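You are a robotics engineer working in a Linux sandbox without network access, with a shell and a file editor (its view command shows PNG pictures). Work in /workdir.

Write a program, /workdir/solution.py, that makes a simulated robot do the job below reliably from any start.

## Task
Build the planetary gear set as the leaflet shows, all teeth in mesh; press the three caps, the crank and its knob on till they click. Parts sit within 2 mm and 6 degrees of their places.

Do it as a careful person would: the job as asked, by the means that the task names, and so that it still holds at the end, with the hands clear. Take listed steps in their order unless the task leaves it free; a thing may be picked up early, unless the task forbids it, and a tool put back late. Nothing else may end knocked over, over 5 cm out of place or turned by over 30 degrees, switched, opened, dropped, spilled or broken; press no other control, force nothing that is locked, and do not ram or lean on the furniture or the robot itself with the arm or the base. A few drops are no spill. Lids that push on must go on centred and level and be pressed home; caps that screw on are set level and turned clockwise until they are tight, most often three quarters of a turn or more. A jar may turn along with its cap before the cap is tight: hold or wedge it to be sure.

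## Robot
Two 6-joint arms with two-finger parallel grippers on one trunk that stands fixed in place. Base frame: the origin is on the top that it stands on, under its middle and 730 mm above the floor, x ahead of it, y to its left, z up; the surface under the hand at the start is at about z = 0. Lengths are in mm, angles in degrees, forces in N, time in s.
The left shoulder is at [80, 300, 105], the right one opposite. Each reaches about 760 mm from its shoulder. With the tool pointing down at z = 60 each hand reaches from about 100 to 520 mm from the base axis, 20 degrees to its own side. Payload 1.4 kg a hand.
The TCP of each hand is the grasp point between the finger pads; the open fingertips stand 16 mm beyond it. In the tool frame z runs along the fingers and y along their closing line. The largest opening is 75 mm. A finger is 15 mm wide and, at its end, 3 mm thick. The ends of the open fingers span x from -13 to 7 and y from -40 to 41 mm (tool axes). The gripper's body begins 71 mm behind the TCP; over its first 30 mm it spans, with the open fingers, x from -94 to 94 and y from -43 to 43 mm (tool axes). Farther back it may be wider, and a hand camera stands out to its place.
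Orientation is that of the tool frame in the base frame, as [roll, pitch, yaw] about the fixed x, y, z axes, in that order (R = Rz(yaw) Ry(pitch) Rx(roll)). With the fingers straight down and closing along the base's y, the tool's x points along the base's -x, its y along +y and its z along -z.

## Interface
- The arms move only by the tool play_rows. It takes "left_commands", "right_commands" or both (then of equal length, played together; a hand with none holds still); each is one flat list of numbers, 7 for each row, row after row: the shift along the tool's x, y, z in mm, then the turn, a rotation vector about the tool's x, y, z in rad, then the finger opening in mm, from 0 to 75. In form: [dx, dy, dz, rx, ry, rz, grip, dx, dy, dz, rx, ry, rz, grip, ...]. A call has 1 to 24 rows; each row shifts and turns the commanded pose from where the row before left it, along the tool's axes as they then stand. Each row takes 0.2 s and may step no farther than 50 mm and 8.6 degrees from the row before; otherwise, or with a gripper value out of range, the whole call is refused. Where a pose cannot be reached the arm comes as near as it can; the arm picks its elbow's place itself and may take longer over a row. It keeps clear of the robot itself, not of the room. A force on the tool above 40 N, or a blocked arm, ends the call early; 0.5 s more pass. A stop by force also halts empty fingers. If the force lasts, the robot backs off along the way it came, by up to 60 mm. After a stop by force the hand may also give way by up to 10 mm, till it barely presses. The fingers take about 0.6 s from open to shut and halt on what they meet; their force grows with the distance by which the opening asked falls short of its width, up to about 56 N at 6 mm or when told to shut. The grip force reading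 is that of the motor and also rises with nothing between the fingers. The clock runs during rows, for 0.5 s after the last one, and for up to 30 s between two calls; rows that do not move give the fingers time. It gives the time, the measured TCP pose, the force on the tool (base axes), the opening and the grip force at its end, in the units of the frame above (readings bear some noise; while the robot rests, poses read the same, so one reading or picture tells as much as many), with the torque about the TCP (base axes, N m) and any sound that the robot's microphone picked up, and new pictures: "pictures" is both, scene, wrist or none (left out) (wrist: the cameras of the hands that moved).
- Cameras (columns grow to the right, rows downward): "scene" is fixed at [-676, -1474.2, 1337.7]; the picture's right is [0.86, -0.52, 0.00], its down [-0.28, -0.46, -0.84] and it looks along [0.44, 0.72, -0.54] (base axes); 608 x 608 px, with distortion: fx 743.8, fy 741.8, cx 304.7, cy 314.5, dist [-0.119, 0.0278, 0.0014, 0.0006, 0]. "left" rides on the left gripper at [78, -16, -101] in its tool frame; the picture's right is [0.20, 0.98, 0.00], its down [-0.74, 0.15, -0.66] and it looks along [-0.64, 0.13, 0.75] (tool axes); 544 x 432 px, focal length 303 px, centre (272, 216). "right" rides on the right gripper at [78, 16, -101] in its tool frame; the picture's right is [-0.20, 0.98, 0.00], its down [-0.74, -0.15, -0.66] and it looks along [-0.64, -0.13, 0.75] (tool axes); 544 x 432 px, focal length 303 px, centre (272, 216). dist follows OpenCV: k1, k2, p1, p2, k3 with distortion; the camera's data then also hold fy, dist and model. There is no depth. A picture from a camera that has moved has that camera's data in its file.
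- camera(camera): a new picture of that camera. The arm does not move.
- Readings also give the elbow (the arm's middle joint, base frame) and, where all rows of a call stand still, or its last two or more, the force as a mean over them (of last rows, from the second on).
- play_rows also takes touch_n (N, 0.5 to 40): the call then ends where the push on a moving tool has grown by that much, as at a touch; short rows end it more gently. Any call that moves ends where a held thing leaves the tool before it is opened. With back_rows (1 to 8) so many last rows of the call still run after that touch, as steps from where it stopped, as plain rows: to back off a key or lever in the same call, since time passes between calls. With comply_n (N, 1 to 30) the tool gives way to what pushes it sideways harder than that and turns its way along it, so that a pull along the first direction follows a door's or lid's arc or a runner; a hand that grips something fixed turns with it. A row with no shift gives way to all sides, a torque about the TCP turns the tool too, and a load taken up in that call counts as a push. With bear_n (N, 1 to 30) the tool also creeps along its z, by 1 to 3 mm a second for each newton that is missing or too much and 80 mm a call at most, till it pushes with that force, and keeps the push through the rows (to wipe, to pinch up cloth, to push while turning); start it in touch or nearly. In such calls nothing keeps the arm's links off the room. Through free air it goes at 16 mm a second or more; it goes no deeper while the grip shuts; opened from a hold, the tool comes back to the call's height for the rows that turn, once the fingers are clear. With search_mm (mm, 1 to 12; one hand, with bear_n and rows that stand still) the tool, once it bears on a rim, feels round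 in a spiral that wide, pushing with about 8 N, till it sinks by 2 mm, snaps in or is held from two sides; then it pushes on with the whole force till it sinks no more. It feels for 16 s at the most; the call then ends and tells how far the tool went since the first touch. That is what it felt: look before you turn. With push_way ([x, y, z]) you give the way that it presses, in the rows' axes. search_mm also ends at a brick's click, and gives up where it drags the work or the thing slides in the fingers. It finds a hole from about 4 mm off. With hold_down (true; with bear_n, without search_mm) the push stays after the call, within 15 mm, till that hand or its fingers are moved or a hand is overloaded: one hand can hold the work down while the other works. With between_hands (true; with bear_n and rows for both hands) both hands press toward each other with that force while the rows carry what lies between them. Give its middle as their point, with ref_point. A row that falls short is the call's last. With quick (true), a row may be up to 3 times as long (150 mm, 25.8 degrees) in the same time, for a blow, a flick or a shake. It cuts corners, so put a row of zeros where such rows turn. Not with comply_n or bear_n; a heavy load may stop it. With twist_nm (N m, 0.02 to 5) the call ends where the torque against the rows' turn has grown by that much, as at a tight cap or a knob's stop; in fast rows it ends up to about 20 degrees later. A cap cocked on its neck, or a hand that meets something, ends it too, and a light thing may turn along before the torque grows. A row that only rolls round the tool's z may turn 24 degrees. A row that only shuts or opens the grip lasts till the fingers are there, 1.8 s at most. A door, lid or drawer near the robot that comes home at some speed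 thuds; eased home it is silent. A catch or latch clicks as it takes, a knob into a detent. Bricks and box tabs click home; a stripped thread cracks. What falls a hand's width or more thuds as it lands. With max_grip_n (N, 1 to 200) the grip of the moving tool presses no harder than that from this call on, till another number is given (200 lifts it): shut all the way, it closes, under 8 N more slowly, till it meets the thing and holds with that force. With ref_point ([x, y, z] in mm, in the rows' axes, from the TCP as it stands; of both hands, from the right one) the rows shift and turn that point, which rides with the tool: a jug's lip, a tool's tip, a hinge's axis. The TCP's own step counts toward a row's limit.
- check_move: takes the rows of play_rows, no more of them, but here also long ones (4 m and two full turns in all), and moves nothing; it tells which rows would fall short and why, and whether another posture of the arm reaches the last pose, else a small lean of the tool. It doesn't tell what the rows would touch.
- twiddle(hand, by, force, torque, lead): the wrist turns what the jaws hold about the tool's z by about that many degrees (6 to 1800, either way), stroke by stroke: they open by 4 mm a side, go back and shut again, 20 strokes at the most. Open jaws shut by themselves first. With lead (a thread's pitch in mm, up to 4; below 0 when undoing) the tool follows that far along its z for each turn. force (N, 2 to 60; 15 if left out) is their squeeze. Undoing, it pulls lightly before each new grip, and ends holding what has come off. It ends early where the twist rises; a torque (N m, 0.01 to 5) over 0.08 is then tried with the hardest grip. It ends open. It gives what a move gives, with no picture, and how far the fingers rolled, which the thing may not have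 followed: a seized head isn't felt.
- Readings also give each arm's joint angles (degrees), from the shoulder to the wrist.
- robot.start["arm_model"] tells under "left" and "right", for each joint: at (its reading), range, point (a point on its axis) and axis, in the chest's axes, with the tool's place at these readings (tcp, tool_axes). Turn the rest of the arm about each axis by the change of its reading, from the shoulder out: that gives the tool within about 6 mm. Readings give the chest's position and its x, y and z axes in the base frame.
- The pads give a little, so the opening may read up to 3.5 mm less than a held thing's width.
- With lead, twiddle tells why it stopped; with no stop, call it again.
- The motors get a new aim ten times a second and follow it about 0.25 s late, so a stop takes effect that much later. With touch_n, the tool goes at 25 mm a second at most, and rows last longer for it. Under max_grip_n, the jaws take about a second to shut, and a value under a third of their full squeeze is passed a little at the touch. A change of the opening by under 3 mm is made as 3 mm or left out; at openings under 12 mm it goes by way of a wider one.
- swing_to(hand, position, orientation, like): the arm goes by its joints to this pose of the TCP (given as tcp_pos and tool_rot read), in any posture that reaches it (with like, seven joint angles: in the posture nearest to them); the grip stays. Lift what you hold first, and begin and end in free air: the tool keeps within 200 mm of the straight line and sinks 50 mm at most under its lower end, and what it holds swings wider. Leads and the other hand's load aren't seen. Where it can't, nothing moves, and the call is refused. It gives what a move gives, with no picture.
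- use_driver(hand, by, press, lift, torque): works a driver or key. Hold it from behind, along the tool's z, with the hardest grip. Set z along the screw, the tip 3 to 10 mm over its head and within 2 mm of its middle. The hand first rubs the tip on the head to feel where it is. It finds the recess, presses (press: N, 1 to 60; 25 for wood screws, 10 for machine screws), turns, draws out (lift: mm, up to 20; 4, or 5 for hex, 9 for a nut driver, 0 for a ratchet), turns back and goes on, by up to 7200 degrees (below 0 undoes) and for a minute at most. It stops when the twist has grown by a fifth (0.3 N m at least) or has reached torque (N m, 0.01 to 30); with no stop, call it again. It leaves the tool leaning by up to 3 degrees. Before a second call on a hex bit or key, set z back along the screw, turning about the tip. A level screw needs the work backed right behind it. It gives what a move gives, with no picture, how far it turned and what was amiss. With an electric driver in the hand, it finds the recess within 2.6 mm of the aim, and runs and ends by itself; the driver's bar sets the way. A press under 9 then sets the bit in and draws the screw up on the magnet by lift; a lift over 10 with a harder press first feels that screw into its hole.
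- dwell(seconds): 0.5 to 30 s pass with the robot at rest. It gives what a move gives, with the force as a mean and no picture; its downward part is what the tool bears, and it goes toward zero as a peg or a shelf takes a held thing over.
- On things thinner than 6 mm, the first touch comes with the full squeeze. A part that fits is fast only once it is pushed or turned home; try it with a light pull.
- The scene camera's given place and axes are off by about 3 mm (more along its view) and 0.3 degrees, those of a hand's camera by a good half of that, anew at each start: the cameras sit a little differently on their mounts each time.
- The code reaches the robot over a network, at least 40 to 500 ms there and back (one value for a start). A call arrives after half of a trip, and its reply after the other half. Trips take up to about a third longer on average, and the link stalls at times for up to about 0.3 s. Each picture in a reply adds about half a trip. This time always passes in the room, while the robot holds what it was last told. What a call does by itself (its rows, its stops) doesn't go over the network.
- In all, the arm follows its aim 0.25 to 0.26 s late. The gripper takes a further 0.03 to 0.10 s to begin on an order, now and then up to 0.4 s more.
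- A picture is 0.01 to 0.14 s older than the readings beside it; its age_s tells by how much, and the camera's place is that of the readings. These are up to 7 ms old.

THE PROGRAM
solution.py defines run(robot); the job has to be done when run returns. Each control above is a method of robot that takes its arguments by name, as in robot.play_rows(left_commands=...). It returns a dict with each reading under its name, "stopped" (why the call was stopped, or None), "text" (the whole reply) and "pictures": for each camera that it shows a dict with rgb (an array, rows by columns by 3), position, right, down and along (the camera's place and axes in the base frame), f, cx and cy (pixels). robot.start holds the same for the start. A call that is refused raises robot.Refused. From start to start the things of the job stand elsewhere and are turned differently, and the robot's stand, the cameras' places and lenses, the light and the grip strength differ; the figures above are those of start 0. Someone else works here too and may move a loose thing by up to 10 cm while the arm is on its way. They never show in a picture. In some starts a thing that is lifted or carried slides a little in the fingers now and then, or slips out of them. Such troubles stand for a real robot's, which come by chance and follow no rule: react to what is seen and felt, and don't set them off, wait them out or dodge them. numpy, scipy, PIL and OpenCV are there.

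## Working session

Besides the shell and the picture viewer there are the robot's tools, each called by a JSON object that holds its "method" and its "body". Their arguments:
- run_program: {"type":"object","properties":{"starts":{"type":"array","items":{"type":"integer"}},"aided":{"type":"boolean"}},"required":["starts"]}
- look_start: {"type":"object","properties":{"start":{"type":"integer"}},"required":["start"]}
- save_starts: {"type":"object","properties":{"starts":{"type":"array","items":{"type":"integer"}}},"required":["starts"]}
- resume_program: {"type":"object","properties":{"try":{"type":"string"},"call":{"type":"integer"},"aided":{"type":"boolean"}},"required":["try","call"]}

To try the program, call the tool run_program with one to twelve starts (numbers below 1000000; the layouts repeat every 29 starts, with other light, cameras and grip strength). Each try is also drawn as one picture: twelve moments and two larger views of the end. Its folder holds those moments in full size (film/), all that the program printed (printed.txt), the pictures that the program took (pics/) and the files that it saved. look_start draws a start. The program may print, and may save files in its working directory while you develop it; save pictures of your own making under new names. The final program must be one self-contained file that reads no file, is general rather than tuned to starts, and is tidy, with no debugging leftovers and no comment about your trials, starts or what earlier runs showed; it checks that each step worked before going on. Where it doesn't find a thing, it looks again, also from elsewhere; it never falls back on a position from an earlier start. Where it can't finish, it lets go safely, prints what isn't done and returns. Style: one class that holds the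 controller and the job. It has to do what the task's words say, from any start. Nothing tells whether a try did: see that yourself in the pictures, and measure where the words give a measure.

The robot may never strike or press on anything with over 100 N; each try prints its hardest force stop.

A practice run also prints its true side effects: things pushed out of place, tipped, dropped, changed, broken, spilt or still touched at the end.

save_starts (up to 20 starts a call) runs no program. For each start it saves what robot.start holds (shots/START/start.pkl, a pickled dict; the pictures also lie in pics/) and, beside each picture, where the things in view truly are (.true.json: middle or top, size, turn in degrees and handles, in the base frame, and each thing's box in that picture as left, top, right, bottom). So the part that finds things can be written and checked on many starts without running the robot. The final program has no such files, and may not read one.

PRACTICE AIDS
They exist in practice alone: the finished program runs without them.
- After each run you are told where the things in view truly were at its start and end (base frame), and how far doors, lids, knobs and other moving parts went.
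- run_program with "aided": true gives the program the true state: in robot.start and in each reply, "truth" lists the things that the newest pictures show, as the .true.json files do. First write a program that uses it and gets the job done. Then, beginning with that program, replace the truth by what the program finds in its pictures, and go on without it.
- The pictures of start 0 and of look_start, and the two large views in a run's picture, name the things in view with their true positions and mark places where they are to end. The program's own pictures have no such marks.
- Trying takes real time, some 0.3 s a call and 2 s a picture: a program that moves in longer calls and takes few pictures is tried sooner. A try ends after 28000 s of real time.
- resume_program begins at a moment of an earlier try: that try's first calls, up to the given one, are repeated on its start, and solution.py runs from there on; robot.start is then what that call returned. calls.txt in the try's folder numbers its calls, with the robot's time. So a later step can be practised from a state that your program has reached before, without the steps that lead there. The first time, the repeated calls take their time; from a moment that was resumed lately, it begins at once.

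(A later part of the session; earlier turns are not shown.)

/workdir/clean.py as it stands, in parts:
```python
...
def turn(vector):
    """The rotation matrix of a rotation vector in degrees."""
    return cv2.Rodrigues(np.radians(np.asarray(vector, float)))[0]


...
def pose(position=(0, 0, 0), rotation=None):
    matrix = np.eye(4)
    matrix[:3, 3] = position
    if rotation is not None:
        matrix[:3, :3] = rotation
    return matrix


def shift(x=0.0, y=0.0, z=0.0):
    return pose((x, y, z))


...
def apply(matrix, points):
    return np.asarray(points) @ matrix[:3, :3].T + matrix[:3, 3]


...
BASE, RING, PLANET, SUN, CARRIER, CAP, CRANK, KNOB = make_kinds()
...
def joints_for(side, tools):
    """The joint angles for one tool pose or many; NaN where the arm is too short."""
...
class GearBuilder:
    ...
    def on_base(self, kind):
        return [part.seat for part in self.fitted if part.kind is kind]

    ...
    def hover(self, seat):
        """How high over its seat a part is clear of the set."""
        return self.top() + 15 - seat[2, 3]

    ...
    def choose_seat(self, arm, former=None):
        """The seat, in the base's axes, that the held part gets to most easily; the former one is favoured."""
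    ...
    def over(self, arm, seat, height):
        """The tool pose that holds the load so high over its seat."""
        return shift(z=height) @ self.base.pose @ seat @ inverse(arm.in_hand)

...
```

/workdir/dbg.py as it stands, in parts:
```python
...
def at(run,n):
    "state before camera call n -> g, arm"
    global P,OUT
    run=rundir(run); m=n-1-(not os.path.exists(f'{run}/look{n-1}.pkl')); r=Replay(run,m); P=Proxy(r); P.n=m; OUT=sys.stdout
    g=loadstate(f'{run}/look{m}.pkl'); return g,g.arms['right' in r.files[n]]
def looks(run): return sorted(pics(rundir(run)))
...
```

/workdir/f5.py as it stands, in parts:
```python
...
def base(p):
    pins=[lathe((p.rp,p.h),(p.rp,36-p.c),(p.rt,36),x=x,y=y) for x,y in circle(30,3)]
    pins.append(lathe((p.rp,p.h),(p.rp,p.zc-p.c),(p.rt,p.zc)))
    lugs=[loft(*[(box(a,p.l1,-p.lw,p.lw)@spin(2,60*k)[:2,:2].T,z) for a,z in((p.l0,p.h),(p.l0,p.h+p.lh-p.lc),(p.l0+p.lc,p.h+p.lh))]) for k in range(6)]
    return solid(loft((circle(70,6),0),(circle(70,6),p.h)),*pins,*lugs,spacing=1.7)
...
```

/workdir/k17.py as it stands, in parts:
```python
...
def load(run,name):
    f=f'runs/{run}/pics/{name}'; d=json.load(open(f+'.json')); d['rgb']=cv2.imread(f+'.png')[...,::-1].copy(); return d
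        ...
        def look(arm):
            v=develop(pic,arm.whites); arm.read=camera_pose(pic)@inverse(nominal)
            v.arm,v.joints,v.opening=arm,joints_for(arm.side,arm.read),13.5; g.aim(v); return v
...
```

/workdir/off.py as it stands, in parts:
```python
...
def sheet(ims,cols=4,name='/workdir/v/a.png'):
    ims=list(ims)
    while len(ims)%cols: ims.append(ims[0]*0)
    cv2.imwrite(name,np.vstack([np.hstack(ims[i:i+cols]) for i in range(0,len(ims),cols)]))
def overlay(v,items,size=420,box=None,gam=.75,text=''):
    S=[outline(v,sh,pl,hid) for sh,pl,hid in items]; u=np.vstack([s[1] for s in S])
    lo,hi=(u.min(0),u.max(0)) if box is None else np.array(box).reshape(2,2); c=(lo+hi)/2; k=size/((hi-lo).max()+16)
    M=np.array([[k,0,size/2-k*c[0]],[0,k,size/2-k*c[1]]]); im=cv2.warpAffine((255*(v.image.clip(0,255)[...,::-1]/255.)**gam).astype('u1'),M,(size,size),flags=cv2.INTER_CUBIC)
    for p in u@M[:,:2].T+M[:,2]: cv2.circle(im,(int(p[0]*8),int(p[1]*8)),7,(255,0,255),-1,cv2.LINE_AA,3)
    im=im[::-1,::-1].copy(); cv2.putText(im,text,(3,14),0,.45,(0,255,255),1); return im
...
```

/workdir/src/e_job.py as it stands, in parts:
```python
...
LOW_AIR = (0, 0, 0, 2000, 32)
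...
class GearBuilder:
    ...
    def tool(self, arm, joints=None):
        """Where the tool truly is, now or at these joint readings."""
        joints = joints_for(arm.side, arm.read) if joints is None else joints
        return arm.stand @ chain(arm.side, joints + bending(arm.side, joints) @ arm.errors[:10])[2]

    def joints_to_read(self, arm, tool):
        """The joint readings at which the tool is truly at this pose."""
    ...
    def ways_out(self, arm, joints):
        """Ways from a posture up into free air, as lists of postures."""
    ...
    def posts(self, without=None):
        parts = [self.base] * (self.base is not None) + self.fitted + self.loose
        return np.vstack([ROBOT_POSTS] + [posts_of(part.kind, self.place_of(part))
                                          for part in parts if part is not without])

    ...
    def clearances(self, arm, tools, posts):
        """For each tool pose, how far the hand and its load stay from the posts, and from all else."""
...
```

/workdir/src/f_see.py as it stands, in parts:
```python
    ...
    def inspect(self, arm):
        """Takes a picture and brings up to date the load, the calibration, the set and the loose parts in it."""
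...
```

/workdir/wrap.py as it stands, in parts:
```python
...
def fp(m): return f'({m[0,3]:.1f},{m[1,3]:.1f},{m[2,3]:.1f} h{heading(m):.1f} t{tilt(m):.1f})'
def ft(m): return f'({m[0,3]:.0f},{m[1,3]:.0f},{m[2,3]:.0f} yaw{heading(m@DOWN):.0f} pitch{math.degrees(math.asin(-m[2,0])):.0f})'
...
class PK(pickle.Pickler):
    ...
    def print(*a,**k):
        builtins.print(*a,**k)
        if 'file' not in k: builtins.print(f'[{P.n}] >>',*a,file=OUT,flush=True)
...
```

View /workdir/v/a.png

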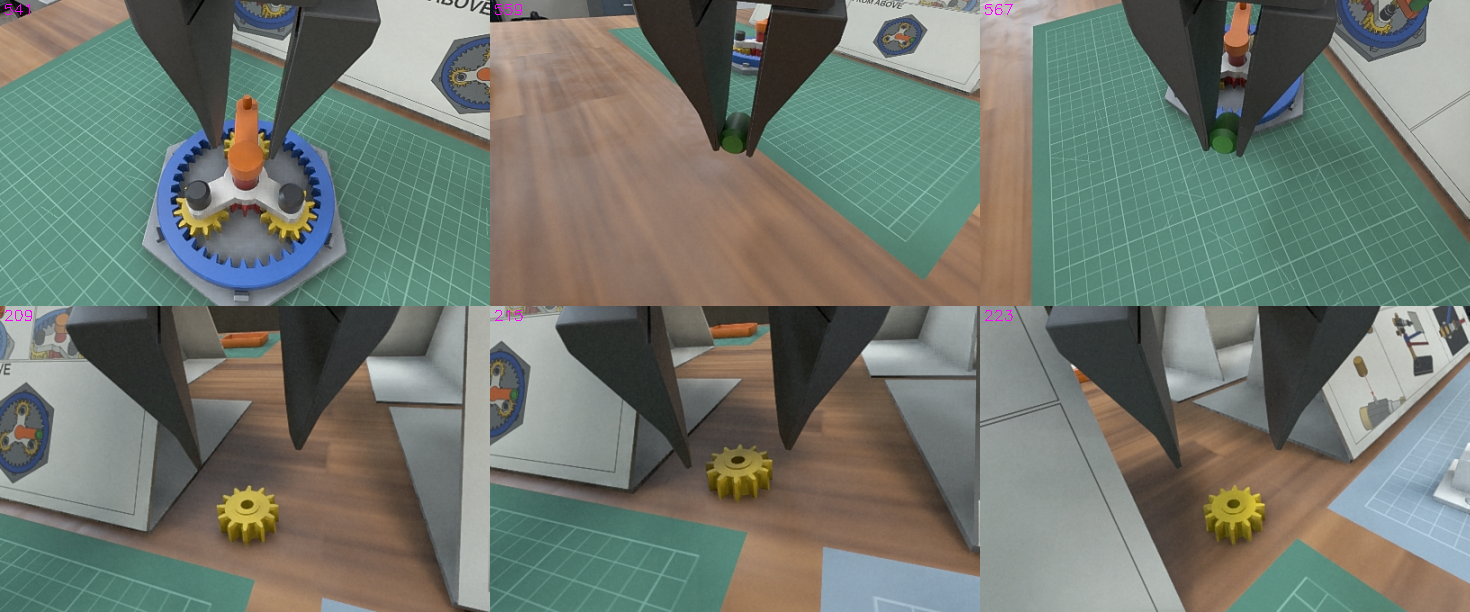

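```bash
cd /workdir && cat > k23.py <<'E'
from k17 import *
run='51.143'; ims=[]
n2=[n for n in looks(run) if n>567][19]; g2,_=at(run,n2); print(n2,fp(g2.base.pose))
for n in (541,544,559,563):
    g,arm=at(run,n); dbg.OUT=open('/dev/null','w'); v=g.look(arm); print(n,fp(g.base.pose),ft(v.tool))
    items=[(k.shape,b@s,v.hand*0) for b in (g.base.pose,g2.base.pose) for k,s in ((RING,shift(z=8)),(CRANK,g.on_base(CRANK)[0]))]
    ims.append(overlay(v,items,390,[60,0,484,400] if n!=559 else [180,230,380,400],.75,str(n)))
sheet(ims,4)
L=pickle.load(open('runs/051_start143/log.pkl','rb')); print(L[561]['text'][:900]); print(L[562]['text'][:600])
E
python k23.py
```

```text
635 (439.4,257.0,-0.3 h62.0 t0.3)
541 (397.5,160.0,-0.1 h34.2 t0.3) (396,159,82 yaw24 pitch1)
544 (397.6,159.8,0.3 h34.1 t0.2) (209,-47,62 yaw44 pitch20)
559 (393.6,152.0,0.0 h24.8 t0.0) (209,-44,59 yaw44 pitch20)
563 (393.6,152.0,0.0 h24.8 t0.0) (433,174,124 yaw86 pitch-73)
clock: 725.6
left_tcp_pos: [436.4, 164.0, 127.8]
left_tool_rot: [-170.6, -74.4, -103.2]
left_wrist_force: [-3.2, -4.8, 7.9]
left_moment: [0.58, -0.01, 0.02]
left_opening: 13.7
left_grip_force: 55.9
left_joint angles: [-5.2, 42.2, 0.0, 86.5, 80.1, 17.7, 57.4]
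left_elbow: [256.1, 317.8, 301.0]
right_tcp_pos: [247.3, -432.4, 159.8]
right_tool_rot: [-179.9, 3.2, 144.7]
right_wrist_force: [0.8, -0.7, -0.2]
right_moment: [0.02, 0.0, 0.03]
right_opening: 74.9
right_grip_force: 0.0
right_joint angles: [-35.2, -2.2, 0.0, 98.4, 80.6, 90.1, 0.1]
right_elbow: [67.9, -306.0, 368.9]
left joints allow a turn about the tool's z of: [180.0, -60.0]
chest position: [0.0, 0.1, 105.0]
chest axes: [[1.0, 0.0, 0.0001], [0.0, 1.0, 0.0001], [-0.0001, -0.0001, 1.0]]
clock: 726.8
left_tcp_pos: [436.5, 164.1, 127.9]
left_tool_rot: [-170.3, -74.4, -103.5]
left_wrist_force: [-1.5, -2.5, 9.4]
left_mean force: [-1.24, -2.24, 8.75]
left_moment: [0.66, 0.03, 0.03]
left_opening: 13.7
left_grip_force: 55.5
left_joint angles: [-5.2, 42.1, 0.0, 86.5, 80.0, 17.6, 57.4]
left_elbow: [256.1, 317.8, 301.0]
right_tcp_pos: [247.3, -432.4, 159.8]
right_tool_rot: [-179.9, 3.2, 144.7]
right_wrist_force: [0.0, 0.2, 0.5]
right_mean force: [-0.23, -0.18, 0.29]
right_moment: [0.01, 0.01, -0.01]
right_opening: 74.9
right_grip_force: 0.3
right_joint angles: [-35.2, -2.2, 0.0, 98.4, 
```

View /workdir/v/a.png

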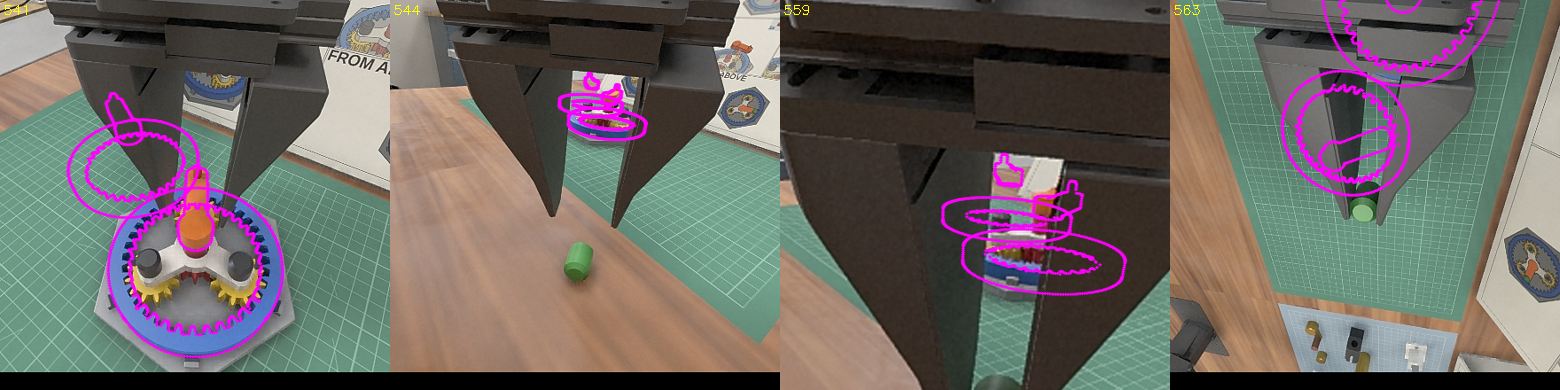

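```bash
cd /workdir && cat > k24.py <<'E'
from k17 import *
run='51.143'
g0,_=at(run,544); true=g0.base.pose.copy()
g,arm=at(run,559); dbg.OUT=open('/dev/null','w'); g.inspect(arm)
L=pickle.load(open('runs/051_start143/log.pkl','rb'))
aim=arm.aim.copy(); path=[]
for n in (560,561):
    for r in np.reshape(L[n]['_args']['left_commands'],(-1,7)):
        aim=aim@pose(r[:3],turn(np.degrees(r[3:6]))); path.append(g.tool(arm,joints_for(arm.side,aim)))
    print(n,'aim',aim[:3,3].round(0),'read',L[n]['left_tcp_pos'])
bel=g.base.pose.copy()
c1=g.clearances(arm,path,g.posts(arm.held))[:,0]; g.base.pose=true; c2=g.clearances(arm,path,g.posts(arm.held))[:,0]
for k,(t,a,b) in enumerate(zip(path,c1,c2)):
    if k>18: print(k,ft(t),round(a,1),round(b,1),'rail end',apply(t,[[-94,-45,-80],[-94,45,-80]]).round(0).tolist())
E
python k24.py; grep -E "^\[(54[4-9]|55[0-9]) " runs/051_start143/dev.txt | cut -c1-150; ls runs/051_start143/film
```

```text
560 aim [317.  29.  68.] read [317.2, 29.3, 67.7]
561 aim [433. 168.  98.] read [436.4, 164.0, 127.8]
19 (286,17,58 yaw59 pitch-17) 34.7 34.7 rail end [[399.0, 76.0, 91.0], [329.0, 126.0, 117.0]]
20 (294,23,59 yaw61 pitch-20) 34.8 34.8 rail end [[406.0, 87.0, 85.0], [335.0, 136.0, 111.0]]
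21 (302,29,59 yaw63 pitch-24) 35.4 35.4 rail end [[412.0, 97.0, 78.0], [341.0, 146.0, 105.0]]
22 (310,35,61 yaw65 pitch-27) 33.0 34.5 rail end [[419.0, 108.0, 73.0], [346.0, 156.0, 98.0]]
23 (319,42,62 yaw67 pitch-30) 23.4 26.5 rail end [[425.0, 119.0, 67.0], [351.0, 165.0, 92.0]]
24 (327,49,64 yaw70 pitch-34) 17.2 17.8 rail end [[430.0, 130.0, 63.0], [356.0, 175.0, 86.0]]
25 (336,56,66 yaw72 pitch-37) 12.8 12.6 rail end [[436.0, 141.0, 58.0], [360.0, 184.0, 81.0]]
26 (345,64,68 yaw73 pitch-40) 9.3 8.5 rail end [[441.0, 152.0, 55.0], [364.0, 193.0, 76.0]]
27 (353,71,70 yaw75 pitch-43) 4.4 6.3 rail end [[446.0, 162.0, 51.0], [368.0, 202.0, 71.0]]
28 (361,79,72 yaw77 pitch-46) 3.0 5.3 rail end [[450.0, 173.0, 48.0], [371.0, 210.0, 67.0]]
29 (369,88,74 yaw79 pitch-49) 7.2 5.0 rail end [[455.0, 183.0, 46.0], [373.0, 218.0, 62.0]]
30 (376,96,76 yaw80 pitch-51) 9.2 8.5 rail end [[458.0, 193.0, 44.0], [376.0, 226.0, 59.0]]
31 (383,104,79 yaw81 pitch-54) 4.2 9.1 rail end [[462.0, 202.0, 42.0], [378.0, 233.0, 55.0]]
32 (389,112,81 yaw82 pitch-56) 2.9 8.8 rail end [[465.0, 212.0, 40.0], [380.0, 240.0, 52.0]]
33 (395,120,82 yaw83 pitch-58) 1.8 6.1 rail end [[468.0, 220.0, 39.0], [382.0, 246.0, 49.0]]
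34 (401,128,84 yaw84 pitch-60) 3.8 6.5 rail end [[471.0, 229.0, 38.0], [384.0, 253.0, 46.0]]
35 (406,135,86 yaw85 pitch-62) 3.9 4.5 rail end [[473.0, 237.0, 37.0], [386.0, 258.0, 44.0]]
36 (410,143,88 yaw85 pitch-63) 6.8 6.3 rail end [[475.0, 245.0, 36.0], [387.0, 264.0, 42.0]]
37 (415,150,89 yaw86 pitch-65) 7.6 5.9 rail end [[477.0, 253.0, 35.0], [388.0, 269.0, 40.0]]
38 (419,157,90 yaw86 pitch-66) 10.9 8.6 rail end [[478.0, 260.0, 35.0], [390.0, 274.0, 38.0]]
39 (422,164,92 yaw86 pitch-68) 14.2 9.6 rail end [[480.0, 267.0, 34.0], [391.0, 279.0, 36.0]]
40 (426,171,93 yaw86 pitch-69) 13.7 13.2 rail end [[481.0, 274.0, 34.0], [392.0, 284.0, 35.0]]
41 (429,178,94 yaw85 pitch-70) 15.3 15.3 rail end [[483.0, 281.0, 33.0], [393.0, 288.0, 33.0]]
[544 699]   mat [ 0.19 -0.1  -0.16 -0.15]
[544 699]   find (222.4,-32.2,7.5 h-45.9 t90.0) True  [ 0.1 -0.1]
[550 705]   mat [ 0.08 -0.11 -0.09 -0.1 ]
[550 705]   find (223.1,-31.9,7.5 h-45.7 t90.0) True  [ 0.26 -0.26]
[555 710]   mat [ 0.21 -0.07 -0.1   0.03]
[555 710]   find* (223.1,-31.9,7.5 h-45.7 t90.0) True [ 0.26 -0.26]
[559 715]   load [-0.48  0.14 -0.07 -0.02 -0.09  0.02] 0.55/11  [ 0.47 -0.47]
[559 715]   mat [ 0.23 -0.13 -0.08 -0.07]
00_0s.png
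01_36s.png
02_61s.png
03_117s.png
04_164s.png
05_231s.png
06_286s.png
07_401s.png
08_548s.png
09_714s.png
10_793s.png
11_922s.png
```

```bash
cd /workdir && cat > k25.py <<'E'
from k17 import *
run='51.143'
g,arm=at(run,559); dbg.OUT=open('/dev/null','w'); g.inspect(arm)
seat=g.choose_seat(arm); joints=g.joints_to_read(arm,g.over(arm,seat,g.hover(seat)))
posts=np.vstack([g.posts(arm.held),LOW_AIR]); self=g
ends=(joints_for(arm.side,arm.read),joints); print(np.round(ends))
ec=self.clearances(arm,[self.tool(arm,end) for end in ends],posts); print(ec)
wanted=np.minimum(ec.min(axis=0)-1,14); print(wanted)
for i,start in enumerate(self.ways_out(arm,ends[0])):
  for j,end in enumerate(self.ways_out(arm,ends[1])):
    route=np.array(start+end[::-1]); length=np.cumsum(np.r_[0, np.abs(np.diff(route, axis=0) * [1.3, 1.3, 1.3, 1, 1, 0.7]).max(axis=1) + 1e-6])
    count = math.ceil(length[-1] / 2.6) + 1; share = np.arange(1, count + 1) / count
    along = length[-1] * (share - 0.4 * np.sin(2 * np.pi * share) / (2 * np.pi))
    postures = np.array([np.interp(along, length, column) for column in route.T]).T
    T=[self.tool(arm,p) for p in postures]; c=self.clearances(arm,T,posts); c2=self.clearances(arm,T,g.posts(arm.held))
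    print(i,j,round(length[-1]),c.min(0).round(1),c2.min(0).round(1))
E
python k25.py
```

```text
[[ 70.  27.  83.  75. 106. 112.]
 [ -6.  44.  88.  76.  21.  57.]]
[[  9.9  128.33]
 [  0.45  34.6 ]]
[-0.55 14.  ]
0 0 98 [-15.3  34. ] [-2.4 34. ]
0 1 103 [-6.2 34.6] [ 5.9 34.6]
0 2 120 [ 0.5 34.6] [15.3 34.6]
0 3 141 [ 0.5 34.6] [15.3 34.6]
0 4 172 [ 0.5 34.6] [15.3 34.6]
1 0 106 [ 0.5 34. ] [ 1.8 34. ]
1 1 111 [ 0.5 34.6] [13.6 34.6]
1 2 129 [ 0.5 34.6] [15.3 34.6]
1 3 149 [ 0.5 34.6] [15.3 34.6]
1 4 180 [ 0.5 34.6] [15.3 34.6]
2 0 115 [ 0.5 34.6] [ 4.7 34.6]
2 1 120 [ 0.5 34.6] [15.3 34.6]
2 2 137 [ 0.5 34.6] [15.3 34.6]
2 3 158 [ 0.5 34.6] [15.3 34.6]
2 4 189 [ 0.5 34.6] [15.3 34.6]
3 0 125 [ 0.5 34.6] [ 9.1 34.6]
3 1 130 [ 0.5 34.6] [15.3 34.6]
3 2 147 [ 0.5 34.6] [15.3 34.6]
3 3 168 [ 0.5 34.6] [15.3 34.6]
3 4 199 [ 0.5 34.6] [15.3 34.6]
4 0 140 [ 0.5 34.6] [15.3 34.6]
4 1 146 [ 0.5 34.6] [15.3 34.6]
4 2 163 [ 0.5 34.6] [15.3 34.6]
4 3 184 [ 0.5 34.6] [15.3 34.6]
4 4 215 [ 0.5 34.6] [15.3 34.6]
```

```bash
cd /workdir && ls && cat src/e_job.py
```

```text
__pycache__
c0.py
c1.py
c2.py
c3.py
c_vis_old.py
cal.pkl
cal1.txt
ck.pkl
clean.py
clean_old.py
col.py
cov.py
cov2.py
cp1.py
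cp2.py
cp3.py
dbg.py
dev.py
dg.py
e1.py
e10.py
e2.py
e3.py
e4.py
e5.py
e6.py
e7.py
e8.py
e9.py
ed.py
endpics.py
ex.py
f1.py
f2.py
f3.py
f4.py
f5.py
fd1.py
final_049.py
gfit.py
grid.py
j1.py
k0.py
k1.py
k10.py
k11.py
k12.py
k13.py
k14.py
k15.py
k16.py
k17.py
k18.py
k19.py
k2.py
k20.py
k21.py
k22.py
k23.py
k24.py
k25.py
k3.py
k4.py
k5.py
k6.py
k7.py
k8.py
k9.py
kn1.py
lag.py
lag2.py
lastlook.py
lastn.py
lay.py
lg.py
lib0.py
lib1.py
lint.py
mem.txt
mk.sh
mont.py
off.py
p1.py
p2.py
p3.py
p4.py
p5.py
p_a.py
p_b.py
p_c.py
p_d.py
p_e.py
p_f.py
pic.py
pics
pl1.py
pr1.py
q1.py
q2.py
q3.py
q4.py
q5.py
q6.py
q7.py
rect.py
rs.sh
runs
sh.py
shots
sm.sh
solution.py
src
src_023
src_029
src_033
src_036
src_037
src_038
src_041
src_047
src_049
st1.py
st2.py
st3.py
st4.py
start0
stop7.py
sv.py
sv1.txt
sv2.txt
t1.py
t2.py
tab.py
tr.py
trk0.py
v
w0.txt
w1.txt
w2.txt
wrap.py
x1.py
x2.py
x_drop.py
x_k.py
x_peck.py
x_press.py
x_res.py
z1.py
z2.py
z3.py
z4.py
z5.py
z6.py
z7.py
z8.py
z9.py
# ---------------------------------------------------------------- the job

# How high the hand comes in over a loose part; how much wider than a part the fingers open to take it, and to let go.
LIFT, GAPE, SLACKEN = 45.0, 14.0, 6.0
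# The effort of putting a part down to grip it anew; how many tries in a row may bring no part home.
RELAY_COST, PATIENCE = 6, 18
# The share of each lag that is made up for on the way up or down.
SIDEWAYS = np.array([0.5, 0.5, 0, 0.5, 0.5, 0.5])
# The map of the free room over the table.
CELL, GRID_START, GRID_SIZE = 8.0, np.array([-80, -720, 0]), (112, 181, 42)
# The robot's own mast, shoulders and foot plates; the layer over the table that a travelling hand keeps out of.
ROBOT_POSTS = np.array(discs([(0, 0)], 60, 800) + discs([(60, 300), (60, -300)], 66, 220)
                       + discs([(60, y) for y in (-370, -230, 230, 370)], 45, 20), float)
LOW_AIR = (0, 0, 0, 2000, 32)
# How far a part may be from where it is expected: before the calibration, after it, and in a close look.
ROUGH, FAIR, FINE = (20, 20, 12, 3, 3, 15), (8, 8, 3, 1.2, 1.2, 15), (4, 4, 0.4, 0.25, 0.25, 8)
# Postures to look from: distance and bearing from the shoulder (outward above zero), the hand's turn, the opening.
OUTLOOKS = [(300, 12, 0, 75), (335, -15, 0, 0), (335, -42, 0, 0), (270, -66, 0, 0), (200, -42, 0, 75),
            (170, -50, -40, 75), (135, -8, 0, 0), (170, 20, 25, 75), (230, 35, 0, 75)]
PARKING = (230, 35)
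# Where a part that misses its pin is set down next: along the line of sight, and across it.
PECKS = np.array([(0, 0), (-1.3, 0), (1.3, 0), (0, 1.2), (0, -1.2), (-2.6, 0), (2.6, 0), *circle(2.4, 4, start=45)])


class Setback(Exception):
    """A step did not work out; the job may go on from a new look."""


class Lost(Setback):
    """Something has to be looked for all over the table."""


class Awkward(Setback):
    """The part has to be gripped anew."""


class GearBuilder:
    """Surveys the table, then fetches, fits and checks the parts one by one."""

    def __init__(self, robot):
        self.robot = robot
        self.arms = [Record(name=name, side=side, errors=np.zeros(len(ERROR_SPREAD)), stand=np.eye(4), grip=75.0,
                            held=None, parked=False, whites=[]) for name, side in SIDES.items()]
        self.take_readings(robot.start)
        for arm in self.arms:
            arm.aim = arm.read
            arm.mount = inverse(arm.read) @ camera_pose(robot.start["pictures"][arm.name])
        self.base, self.mat = None, Record(pose=np.eye(4))
        self.loose, self.fitted, self.sightings, self.shunned, self.refuted = [], [], [], [], []
        self.room = np.full(GRID_SIZE, 500.0)
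        self.surveys, self.clicks, self.upset = 0, 0, set()
        self.crank_known, self.trued = False, False

    # ------------------------------------------------------------ moving

    def take_readings(self, reply):
        self.reply = reply
        for arm in self.arms:
            rotation = Rotation.from_euler("xyz", reply[f"{arm.name}_tool_rot"], degrees=True).as_matrix()
            arm.read, arm.opening = pose(reply[f"{arm.name}_tcp_pos"], rotation), reply[f"{arm.name}_opening"]
            arm.force, arm.moment = np.array(reply[f"{arm.name}_wrist_force"]), np.array(reply[f"{arm.name}_moment"])

    def tool(self, arm, joints=None):
        """Where the tool truly is, now or at these joint readings."""
        joints = joints_for(arm.side, arm.read) if joints is None else joints
        return arm.stand @ chain(arm.side, joints + bending(arm.side, joints) @ arm.errors[:10])[2]

    def joints_to_read(self, arm, tool):
        """The joint readings at which the tool is truly at this pose."""
        joints = true = joints_for(arm.side, inverse(arm.stand) @ tool)
        if np.isnan(true).any():
            raise Setback(f"a pose is beyond the {arm.name} arm")
        for _ in range(2):
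            joints = true - bending(arm.side, joints) @ arm.errors[:10]
        return joints

    def play(self, arm, path):
        """Moves the arm's aim through poses, given as they would read; tells why it stopped, if it did."""
        rows = []
        for before, after in zip([arm.aim] + path, path):
            step = offset(after, before)
            count = math.ceil(max(np.linalg.norm(step[:3]) / 40, np.linalg.norm(step[3:]) / 8, 1))
            for k in range(count):
                row = inverse(nudged(before, step * k / count)) @ nudged(before, step * (k + 1) / count)
                rows.append(np.r_[row[:3, 3], np.radians(turn_vector(row)), arm.grip])
        arm.aim = path[-1]
        for first in range(0, len(rows), 24):
            commands = {f"{arm.name}_commands": np.concatenate(rows[first:first + 24]).tolist()}
            try:
                self.take_readings(self.robot.play_rows(**commands))
            except self.robot.Refused as refusal:
                arm.aim = arm.read
                return str(refusal)
            self.clicks += any(sound in self.reply["text"] for sound in ("snap", "click"))
            if self.reply["stopped"] or "out of reach" in self.reply["text"]:
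                arm.aim = arm.read
                return self.reply["stopped"] or "out of reach"
        return None

    def glide(self, arm, tool, stride=10.0, lasting=0.0):
        """Moves the tool straight to a true pose, allowing for the share of the present lag that will last."""
        goal = chain(arm.side, self.joints_to_read(arm, tool))[2]
        step = offset(nudged(goal, lasting * offset(arm.aim, arm.read)), arm.aim)
        count = math.ceil(max(np.linalg.norm(step[:3]) / stride, np.linalg.norm(step[3:]) / 4, 1))
        return self.play(arm, [nudged(arm.aim, step * (k + 1) / count) for k in range(count)])

    def settle(self, arm, tool, tolerance=0.5):
        """Corrects the lag of the soft joints until the tool is at a true pose; backs off from what is in the way.

        A share of each lag is taken to be lasting, so that the aim comes to be where the arm rests.
        """
        sag = np.zeros(6)
        for count in range(15):
            step = offset(tool, self.tool(arm))
            if math.hypot(*step[:2]) < tolerance and abs(step[2]) < 2 * tolerance and np.linalg.norm(step[3:]) < 0.6:
                return
            if count > 9 and np.linalg.norm(step[:3]) < 0.5 * (count - 8):
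                return
            if self.glide(arm, tool, lasting=0.6 if count < 4 else 0.35):
                sag = np.zeros(6)
                break
            lag = offset(arm.read, arm.aim)
            pressing = arm.force[2] > 9 and (sag + lag)[2] > 5
            if pressing or np.linalg.norm((sag + lag)[:3]) > 12 or "leant on" in self.reply["text"]:
                break
            arm.aim, sag = nudged(arm.aim, 0.12 * lag), sag + 0.12 * lag
        arm.aim = nudged(arm.aim, -sag)
        self.glide(arm, shift(z=8) @ self.tool(arm))
        self.check_hold(arm)
        self.shunned.append((arm, tool))
        raise Setback(f"something is in the way of the {arm.name} hand")

    def set_grip(self, arm, opening):
        arm.grip = float(np.clip(opening, 0, 75))
        self.play(arm, [arm.aim])

    def press(self, arm, force):
        """Pushes straight down with the fingertips and eases off again; the soft joints are the spring.

        An arm that lags by more than 150 mm counts as blocked and springs back, which would pull a held part off.
        """
        joints = joints_for(arm.side, arm.read)
        strain = np.clip(joints + force * give(arm.side, arm.read)[0], LOWEST + 1, HIGHEST - 1) - joints
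        lag = math.dist(chain(arm.side, joints + strain)[2][:3, 3], arm.read[:3, 3])
        strain *= min(1, (148 if arm.held else 175) / lag)
        path = [chain(arm.side, joints + share * strain)[2] for share in np.linspace(0.2, 1, int(force / 2.5))]
        if not self.play(arm, path + path[-1:] * 3):
            self.play(arm, path[-2::-2] + path[:1])
            self.play(arm, [arm.read])

    def rise(self, arm, height):
        """Lifts the tool straight up, as far toward that height as the arm allows."""
        goals = [shift(z=share * height) @ self.tool(arm) for share in (1, 0.8, 0.6, 0.4, 0.2)]
        for goal in goals:
            if self.margins(arm, goal).min() > 1:
                self.glide(arm, goal, 8, SIDEWAYS)
                if self.regain_aim(arm, 0):
                    self.glide(arm, goal, 8)
                return

    @staticmethod
    def regain_aim(arm, share):
        """Takes a share of a small lag to be lasting; a large lag with no load means that the aim has shifted."""
        lag = offset(arm.read, arm.aim)
        large = np.linalg.norm(lag * [1, 1, 1, 3, 3, 3]) > 10
        shifted = large and abs(arm.force[2]) < 6 and np.linalg.norm(arm.moment) < 0.18
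        arm.aim = nudged(arm.aim, (0.9 * shifted if large else share) * lag)
        return shifted

    def travel(self, arm, joints):
        """Takes the arm to these joint readings by the lowest way that is clear; the other arm parks first."""
        for other in self.arms:
            if other is not arm and self.surveys:
                self.park(other)
        arm.parked = False
        posts = np.vstack([self.posts(arm.held), LOW_AIR])
        self.get_clear(arm, posts)
        ends = (joints_for(arm.side, arm.read), joints)
        wanted = np.minimum(self.clearances(arm, [self.tool(arm, end) for end in ends], posts).min(axis=0) - 1, 14)
        routes = [np.array(start + end[::-1]) for start in self.ways_out(arm, ends[0])
                  for end in self.ways_out(arm, ends[1])]
        lengths = [np.cumsum(np.r_[0, np.abs(np.diff(route, axis=0) * [1.3, 1.3, 1.3, 1, 1, 0.7]).max(axis=1) + 1e-6])
                   for route in routes]
        best, best_gap = None, -np.inf
        for route, length in sorted(zip(routes, lengths), key=lambda pair: pair[1][-1]):
            count = math.ceil(length[-1] / (2.6 if arm.held else 3.4)) + 1
            share = np.arange(1, count + 1) / count
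            along = length[-1] * (share - 0.4 * np.sin(2 * np.pi * share) / (2 * np.pi))
            postures = np.array([np.interp(along, length, column) for column in route.T]).T
            gap = (self.clearances(arm, [self.tool(arm, posture) for posture in postures], posts) - wanted).min()
            if gap > best_gap:
                best, best_gap = postures, gap
            if gap >= 0:
                break
        stopped = self.play(arm, [chain(arm.side, posture)[2] for posture in best])
        self.check_hold(arm)
        if stopped:
            self.shunned.append((arm, self.tool(arm, joints)))
            raise Setback(f"the {arm.name} arm did not get there ({stopped})")
        self.regain_aim(arm, 0.3)

    def get_clear(self, arm, posts):
        """Lifts the hand straight up if it, or its load, is still down among the things."""
        heights = np.arange(0, 61, 10)
        gaps = self.clearances(arm, [shift(z=height) @ self.tool(arm) for height in heights], posts)[:, 0]
        if gaps[0] < min(5, gaps.max() - 2):
            self.rise(arm, heights[np.argmax(gaps >= min(8, gaps.max()))])

    def ways_out(self, arm, joints):
        """Ways from a posture up into free air, as lists of postures."""
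        ways = [[joints]]
        higher = joints_for(arm.side, shift(z=30) @ chain(arm.side, joints)[2])
        if np.all((higher > LOWEST + 1) & (higher < HIGHEST - 1)):
            ways.append([joints, higher])
        drawn_in = np.r_[joints[0], 0, 93, 80, 90, joints[5]]
        return ways + [ways[-1] + [ways[-1][-1] + share * (drawn_in - ways[-1][-1])] for share in (0.25, 0.55, 1)]

    def outlook(self, arm, distance, bearing, yaw=0):
        """The joint readings that hold the hand high over the table, its camera looking down and ahead."""
        x, y = circle(distance, 1, 60, 300, bearing)[0]
        tool = tool_at(x, arm.side * y, min(160, 120 + distance / 5), arm.side * (bearing + yaw), distance / 28 - 5)
        return joints_for(arm.side, tool)

    def park(self, arm):
        if not arm.parked:
            arm.parked = True
            self.travel(arm, self.outlook(arm, *PARKING))
            arm.parked = True

    def oversee(self, arms, part):
        """Takes the handiest of these arms to where its camera has a part in full view; tells which."""
        tools = np.array([tool_at(*middle_of(part)[:2], height, yaw, pitch) @ shift(aside)
                          for height in (100, 135) for aside in (-15, 70)
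                          for yaw in range(0, 360, 15) for pitch in (-10, 0, 10, 20, 30)])
        tools = tools[self.gaps(tools, np.vstack([finger_balls(0, 75), body_balls(0)]), ROBOT_POSTS)[1] > 15]
        flatness = ramp(unit(tools[:, :3] @ [78, 0, -101, 1] - middle_of(part))[:, 2], 0.85, 0.5)
        costs = np.array([self.effort(arm, tools, (0, 75), 0, self.posts(arm.held)) + 3 * arm.parked + 8 * flatness
                          + np.linalg.norm(tools[:, :3, 3] - middle_of(part), axis=1) / 10 for arm in arms])
        if not np.isfinite(costs).any():
            raise Lost(f"no hand can have a close look at the {part.kind.name}")
        hand, index = np.unravel_index(np.argmin(costs), costs.shape)
        arm = arms[hand]
        arm.grip = arm.grip if arm.held else 75.0
        self.travel(arm, self.joints_to_read(arm, tools[index]))
        return arm

    # ------------------------------------------------------------ keeping clear

    def posts(self, without=None):
        parts = [self.base] * (self.base is not None) + self.fitted + self.loose
        return np.vstack([ROBOT_POSTS] + [posts_of(part.kind, self.place_of(part))
                                          for part in parts if part is not without])

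    def place_of(self, part):
        return self.base.pose @ part.seat if among(part, self.fitted) else part.pose

    def gaps(self, tools, balls, posts):
        """For each tool pose, how far the balls stay from the table and the posts, and from all else."""
        points = np.einsum("nij,bj->nbi", tools[:, :3, :3], balls[:, :3]) + tools[:, None, :3, 3]
        low, high = points.min(axis=(0, 1))[:2], points.max(axis=(0, 1))[:2]
        reach = (posts[:, 2] + posts[:, 3] + balls[:, 3].max() + 30)[:, None]
        near = np.all((posts[:, :2] > low - reach) & (posts[:, :2] < high + reach), axis=1)
        hard = np.minimum(points[..., 2], distances(points, posts[near]) if near.any() else np.inf)
        return (hard - balls[:, 3]).min(axis=1), (self.free_room(points) - balls[:, 3]).min(axis=1)

    def free_room(self, points):
        """How far each point is from what is not the job's."""
        cells = np.moveaxis((points - GRID_START) / CELL, -1, 0)
        return ndimage.map_coordinates(self.room, cells, order=1, mode="nearest")

    def motor_room(self, arm, tools):
        """For each tool pose, the free room round the motor that stands out ahead of the wrist."""
        wrists = tools[:, :3, 3] + tools[:, :3, :3] @ WRIST
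        across = np.cross(wrists - [60, 300 * arm.side, 0], [0, 0, 1])
        return self.free_room(wrists + 60 * unit(np.cross(across, tools[:, :3, 2]))) - 35

    def clearances(self, arm, tools, posts):
        """For each tool pose, how far the hand and its load stay from the posts, and from all else."""
        balls = [finger_balls(*sorted([arm.opening, max(arm.grip, arm.opening * (arm.held is not None))])),
                 body_balls(arm.side)]
        if arm.held:
            points = arm.held.kind.shape.points
            balls.append(np.pad(apply(arm.in_hand, points[::max(1, len(points) // 70)]), ((0, 0), (0, 1))))
        hard, soft = self.gaps(np.array(tools), np.vstack(balls), posts)
        return np.c_[hard, np.minimum(soft, self.motor_room(arm, np.array(tools)))]

    def margins(self, arm, tools):
        """How far each joint stays from its ends at these true tool poses."""
        joints = joints_for(arm.side, inverse(arm.stand) @ tools) - arm.errors[:6]
        return np.nan_to_num(np.minimum(joints - LOWEST, HIGHEST - joints), nan=-99)

    def effort(self, arm, tools, openings, lift, posts):
        """The cost of working at each tool pose, coming from so far above it; infinite where it can't be done."""
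        shape, tools = tools.shape[:-2], tools.reshape(-1, 4, 4)
        margins = np.minimum(self.margins(arm, tools), self.margins(arm, shift(z=lift) @ tools))
        usable = (margins.min(axis=1) > 2.5) & (np.abs(tools[:, 2, 1]) < 0.15) & (tools[:, 2, 2] < -0.3)
        cost, tools = np.full(len(tools), np.inf), tools[usable]
        if len(tools):
            tips, tips_room = self.gaps(tools, finger_balls(*openings), posts)
            body, body_room = self.gaps(tools, body_balls(arm.side), posts)
            room = np.min([tips_room, body_room, self.motor_room(arm, tools)], axis=0)
            total = ((np.degrees(np.arccos(np.minimum(-tools[:, 2, 2], 1))) / 22) ** 2
                     + 4 * ramp((margins[usable] * [1, 1, 1, 2.5, 1, 1]).min(axis=1), 16, 2) ** 2
                     + 2 * ramp(tips, 3, 0.5) ** 2 + 6 * ramp(body, 22, 2) ** 2 + (np.maximum(22 - room, 0) / 7) ** 2)
            for other, tool in self.shunned:
                apart = (np.linalg.norm(tools[:, :3, 3] - tool[:3, 3], axis=1) / 80
                         + np.linalg.norm(tools[:, :3, :3] - tool[:3, :3], axis=(1, 2)) / 0.9)
                total += 5 * (other is arm) * ramp(apart, 1.5, 0.5)
            cost[usable] = np.where((tips > 0.3) & (body > 2) & (room > -22), total, np.inf)
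        return cost.reshape(shape)

    # ------------------------------------------------------------ looking

    def look(self, arm):
        """A picture from a hand that has come to rest, with the joint readings that belong to it."""
        self.take_readings(self.robot.dwell(seconds=0.5))
        view = develop(self.robot.camera(camera=arm.name)["pictures"][arm.name], arm.whites)
        view.arm, view.joints, view.opening = arm, joints_for(arm.side, arm.read), arm.opening
        self.aim(view)
        return view

    def aim(self, view):
        """Gives a view its pose by the newest calibration, and the mask of what the hand hides in it."""
        view.tool = self.tool(view.arm, view.joints)
        view.pose = view.tool @ view.arm.mount
        mask = cover(view, fingers(view.opening), view.tool)
        view.hand = grown(mask, 5)
        view.hand[250:] = grown(mask, 15)[250:]
        view.hand[325:] = 1
        view.hidden = view.hand
        view.plate = cover(view, BASE.shape, self.base.pose) if self.fitted else 0
        if view.arm.held:
            load = cover(view, view.arm.held.kind.shape, view.tool @ view.arm.in_hand)
            view.hidden = np.maximum(view.hand, grown(load, 5))

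    def calibrate_mount(self, arm, views):
        """Finds how the camera truly sits on the hand, from the fingers' outlines."""
        steps = []
        for view in views:
            hand = Record(shape=fingers(view.opening), colour="finger")
            below = np.zeros_like(view.hidden)
            below[290:] = 1
            fit = match(view, [member(hand, below)], view.tool, (2, 2, 2, 0.2, 0.2, 0.2), (10, 6, 4, 2.5, 2, 2))
            if fit and fit.share > 0.5 and view.opening > 50:
                steps.append(offset(inverse(fit.pose) @ view.pose, arm.mount))
        if steps:
            arm.mount = nudged(arm.mount, np.median(steps, axis=0))
```

```bash
cd /workdir && cat k25.py && cat ed.py && cat mk.sh
```

```text
from k17 import *
run='51.143'
g,arm=at(run,559); dbg.OUT=open('/dev/null','w'); g.inspect(arm)
seat=g.choose_seat(arm); joints=g.joints_to_read(arm,g.over(arm,seat,g.hover(seat)))
posts=np.vstack([g.posts(arm.held),LOW_AIR]); self=g
ends=(joints_for(arm.side,arm.read),joints); print(np.round(ends))
ec=self.clearances(arm,[self.tool(arm,end) for end in ends],posts); print(ec)
wanted=np.minimum(ec.min(axis=0)-1,14); print(wanted)
for i,start in enumerate(self.ways_out(arm,ends[0])):
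  for j,end in enumerate(self.ways_out(arm,ends[1])):
    route=np.array(start+end[::-1]); length=np.cumsum(np.r_[0, np.abs(np.diff(route, axis=0) * [1.3, 1.3, 1.3, 1, 1, 0.7]).max(axis=1) + 1e-6])
    count = math.ceil(length[-1] / 2.6) + 1; share = np.arange(1, count + 1) / count
    along = length[-1] * (share - 0.4 * np.sin(2 * np.pi * share) / (2 * np.pi))
    postures = np.array([np.interp(along, length, column) for column in route.T]).T
    T=[self.tool(arm,p) for p in postures]; c=self.clearances(arm,T,posts); c2=self.clearances(arm,T,g.posts(arm.held))
    print(i,j,round(length[-1]),c.min(0).round(1),c2.min(0).round(1))
def sub(f,a,b,n=1):
    f='/workdir/'+f; s=open(f).read(); assert a in s,(f,a); open(f,'w').write(s.replace(a,b) if n==0 else s.replace(a,b,n))
def between(f,a,b,new):
    f='/workdir/'+f; s=open(f).read(); i=s.index(a); j=s.index(b,i) if b else len(s); open(f,'w').write(s[:i]+new+s[j:])
A,B,C,D,E,F,G=['src/'+n+'.py' for n in('a_geo','b_parts','c_vis','d_arm','e_job','f_see','g_do')]
cd /workdir; cat src/a_geo.py src/b_parts.py src/c_vis.py src/d_arm.py src/e_job.py src/f_see.py src/g_do.py > clean.py
if [ "$1" = final ]; then cp clean.py solution.py; else cat clean.py wrap.py $1 > solution.py; fi; python -m py_compile solution.py
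```

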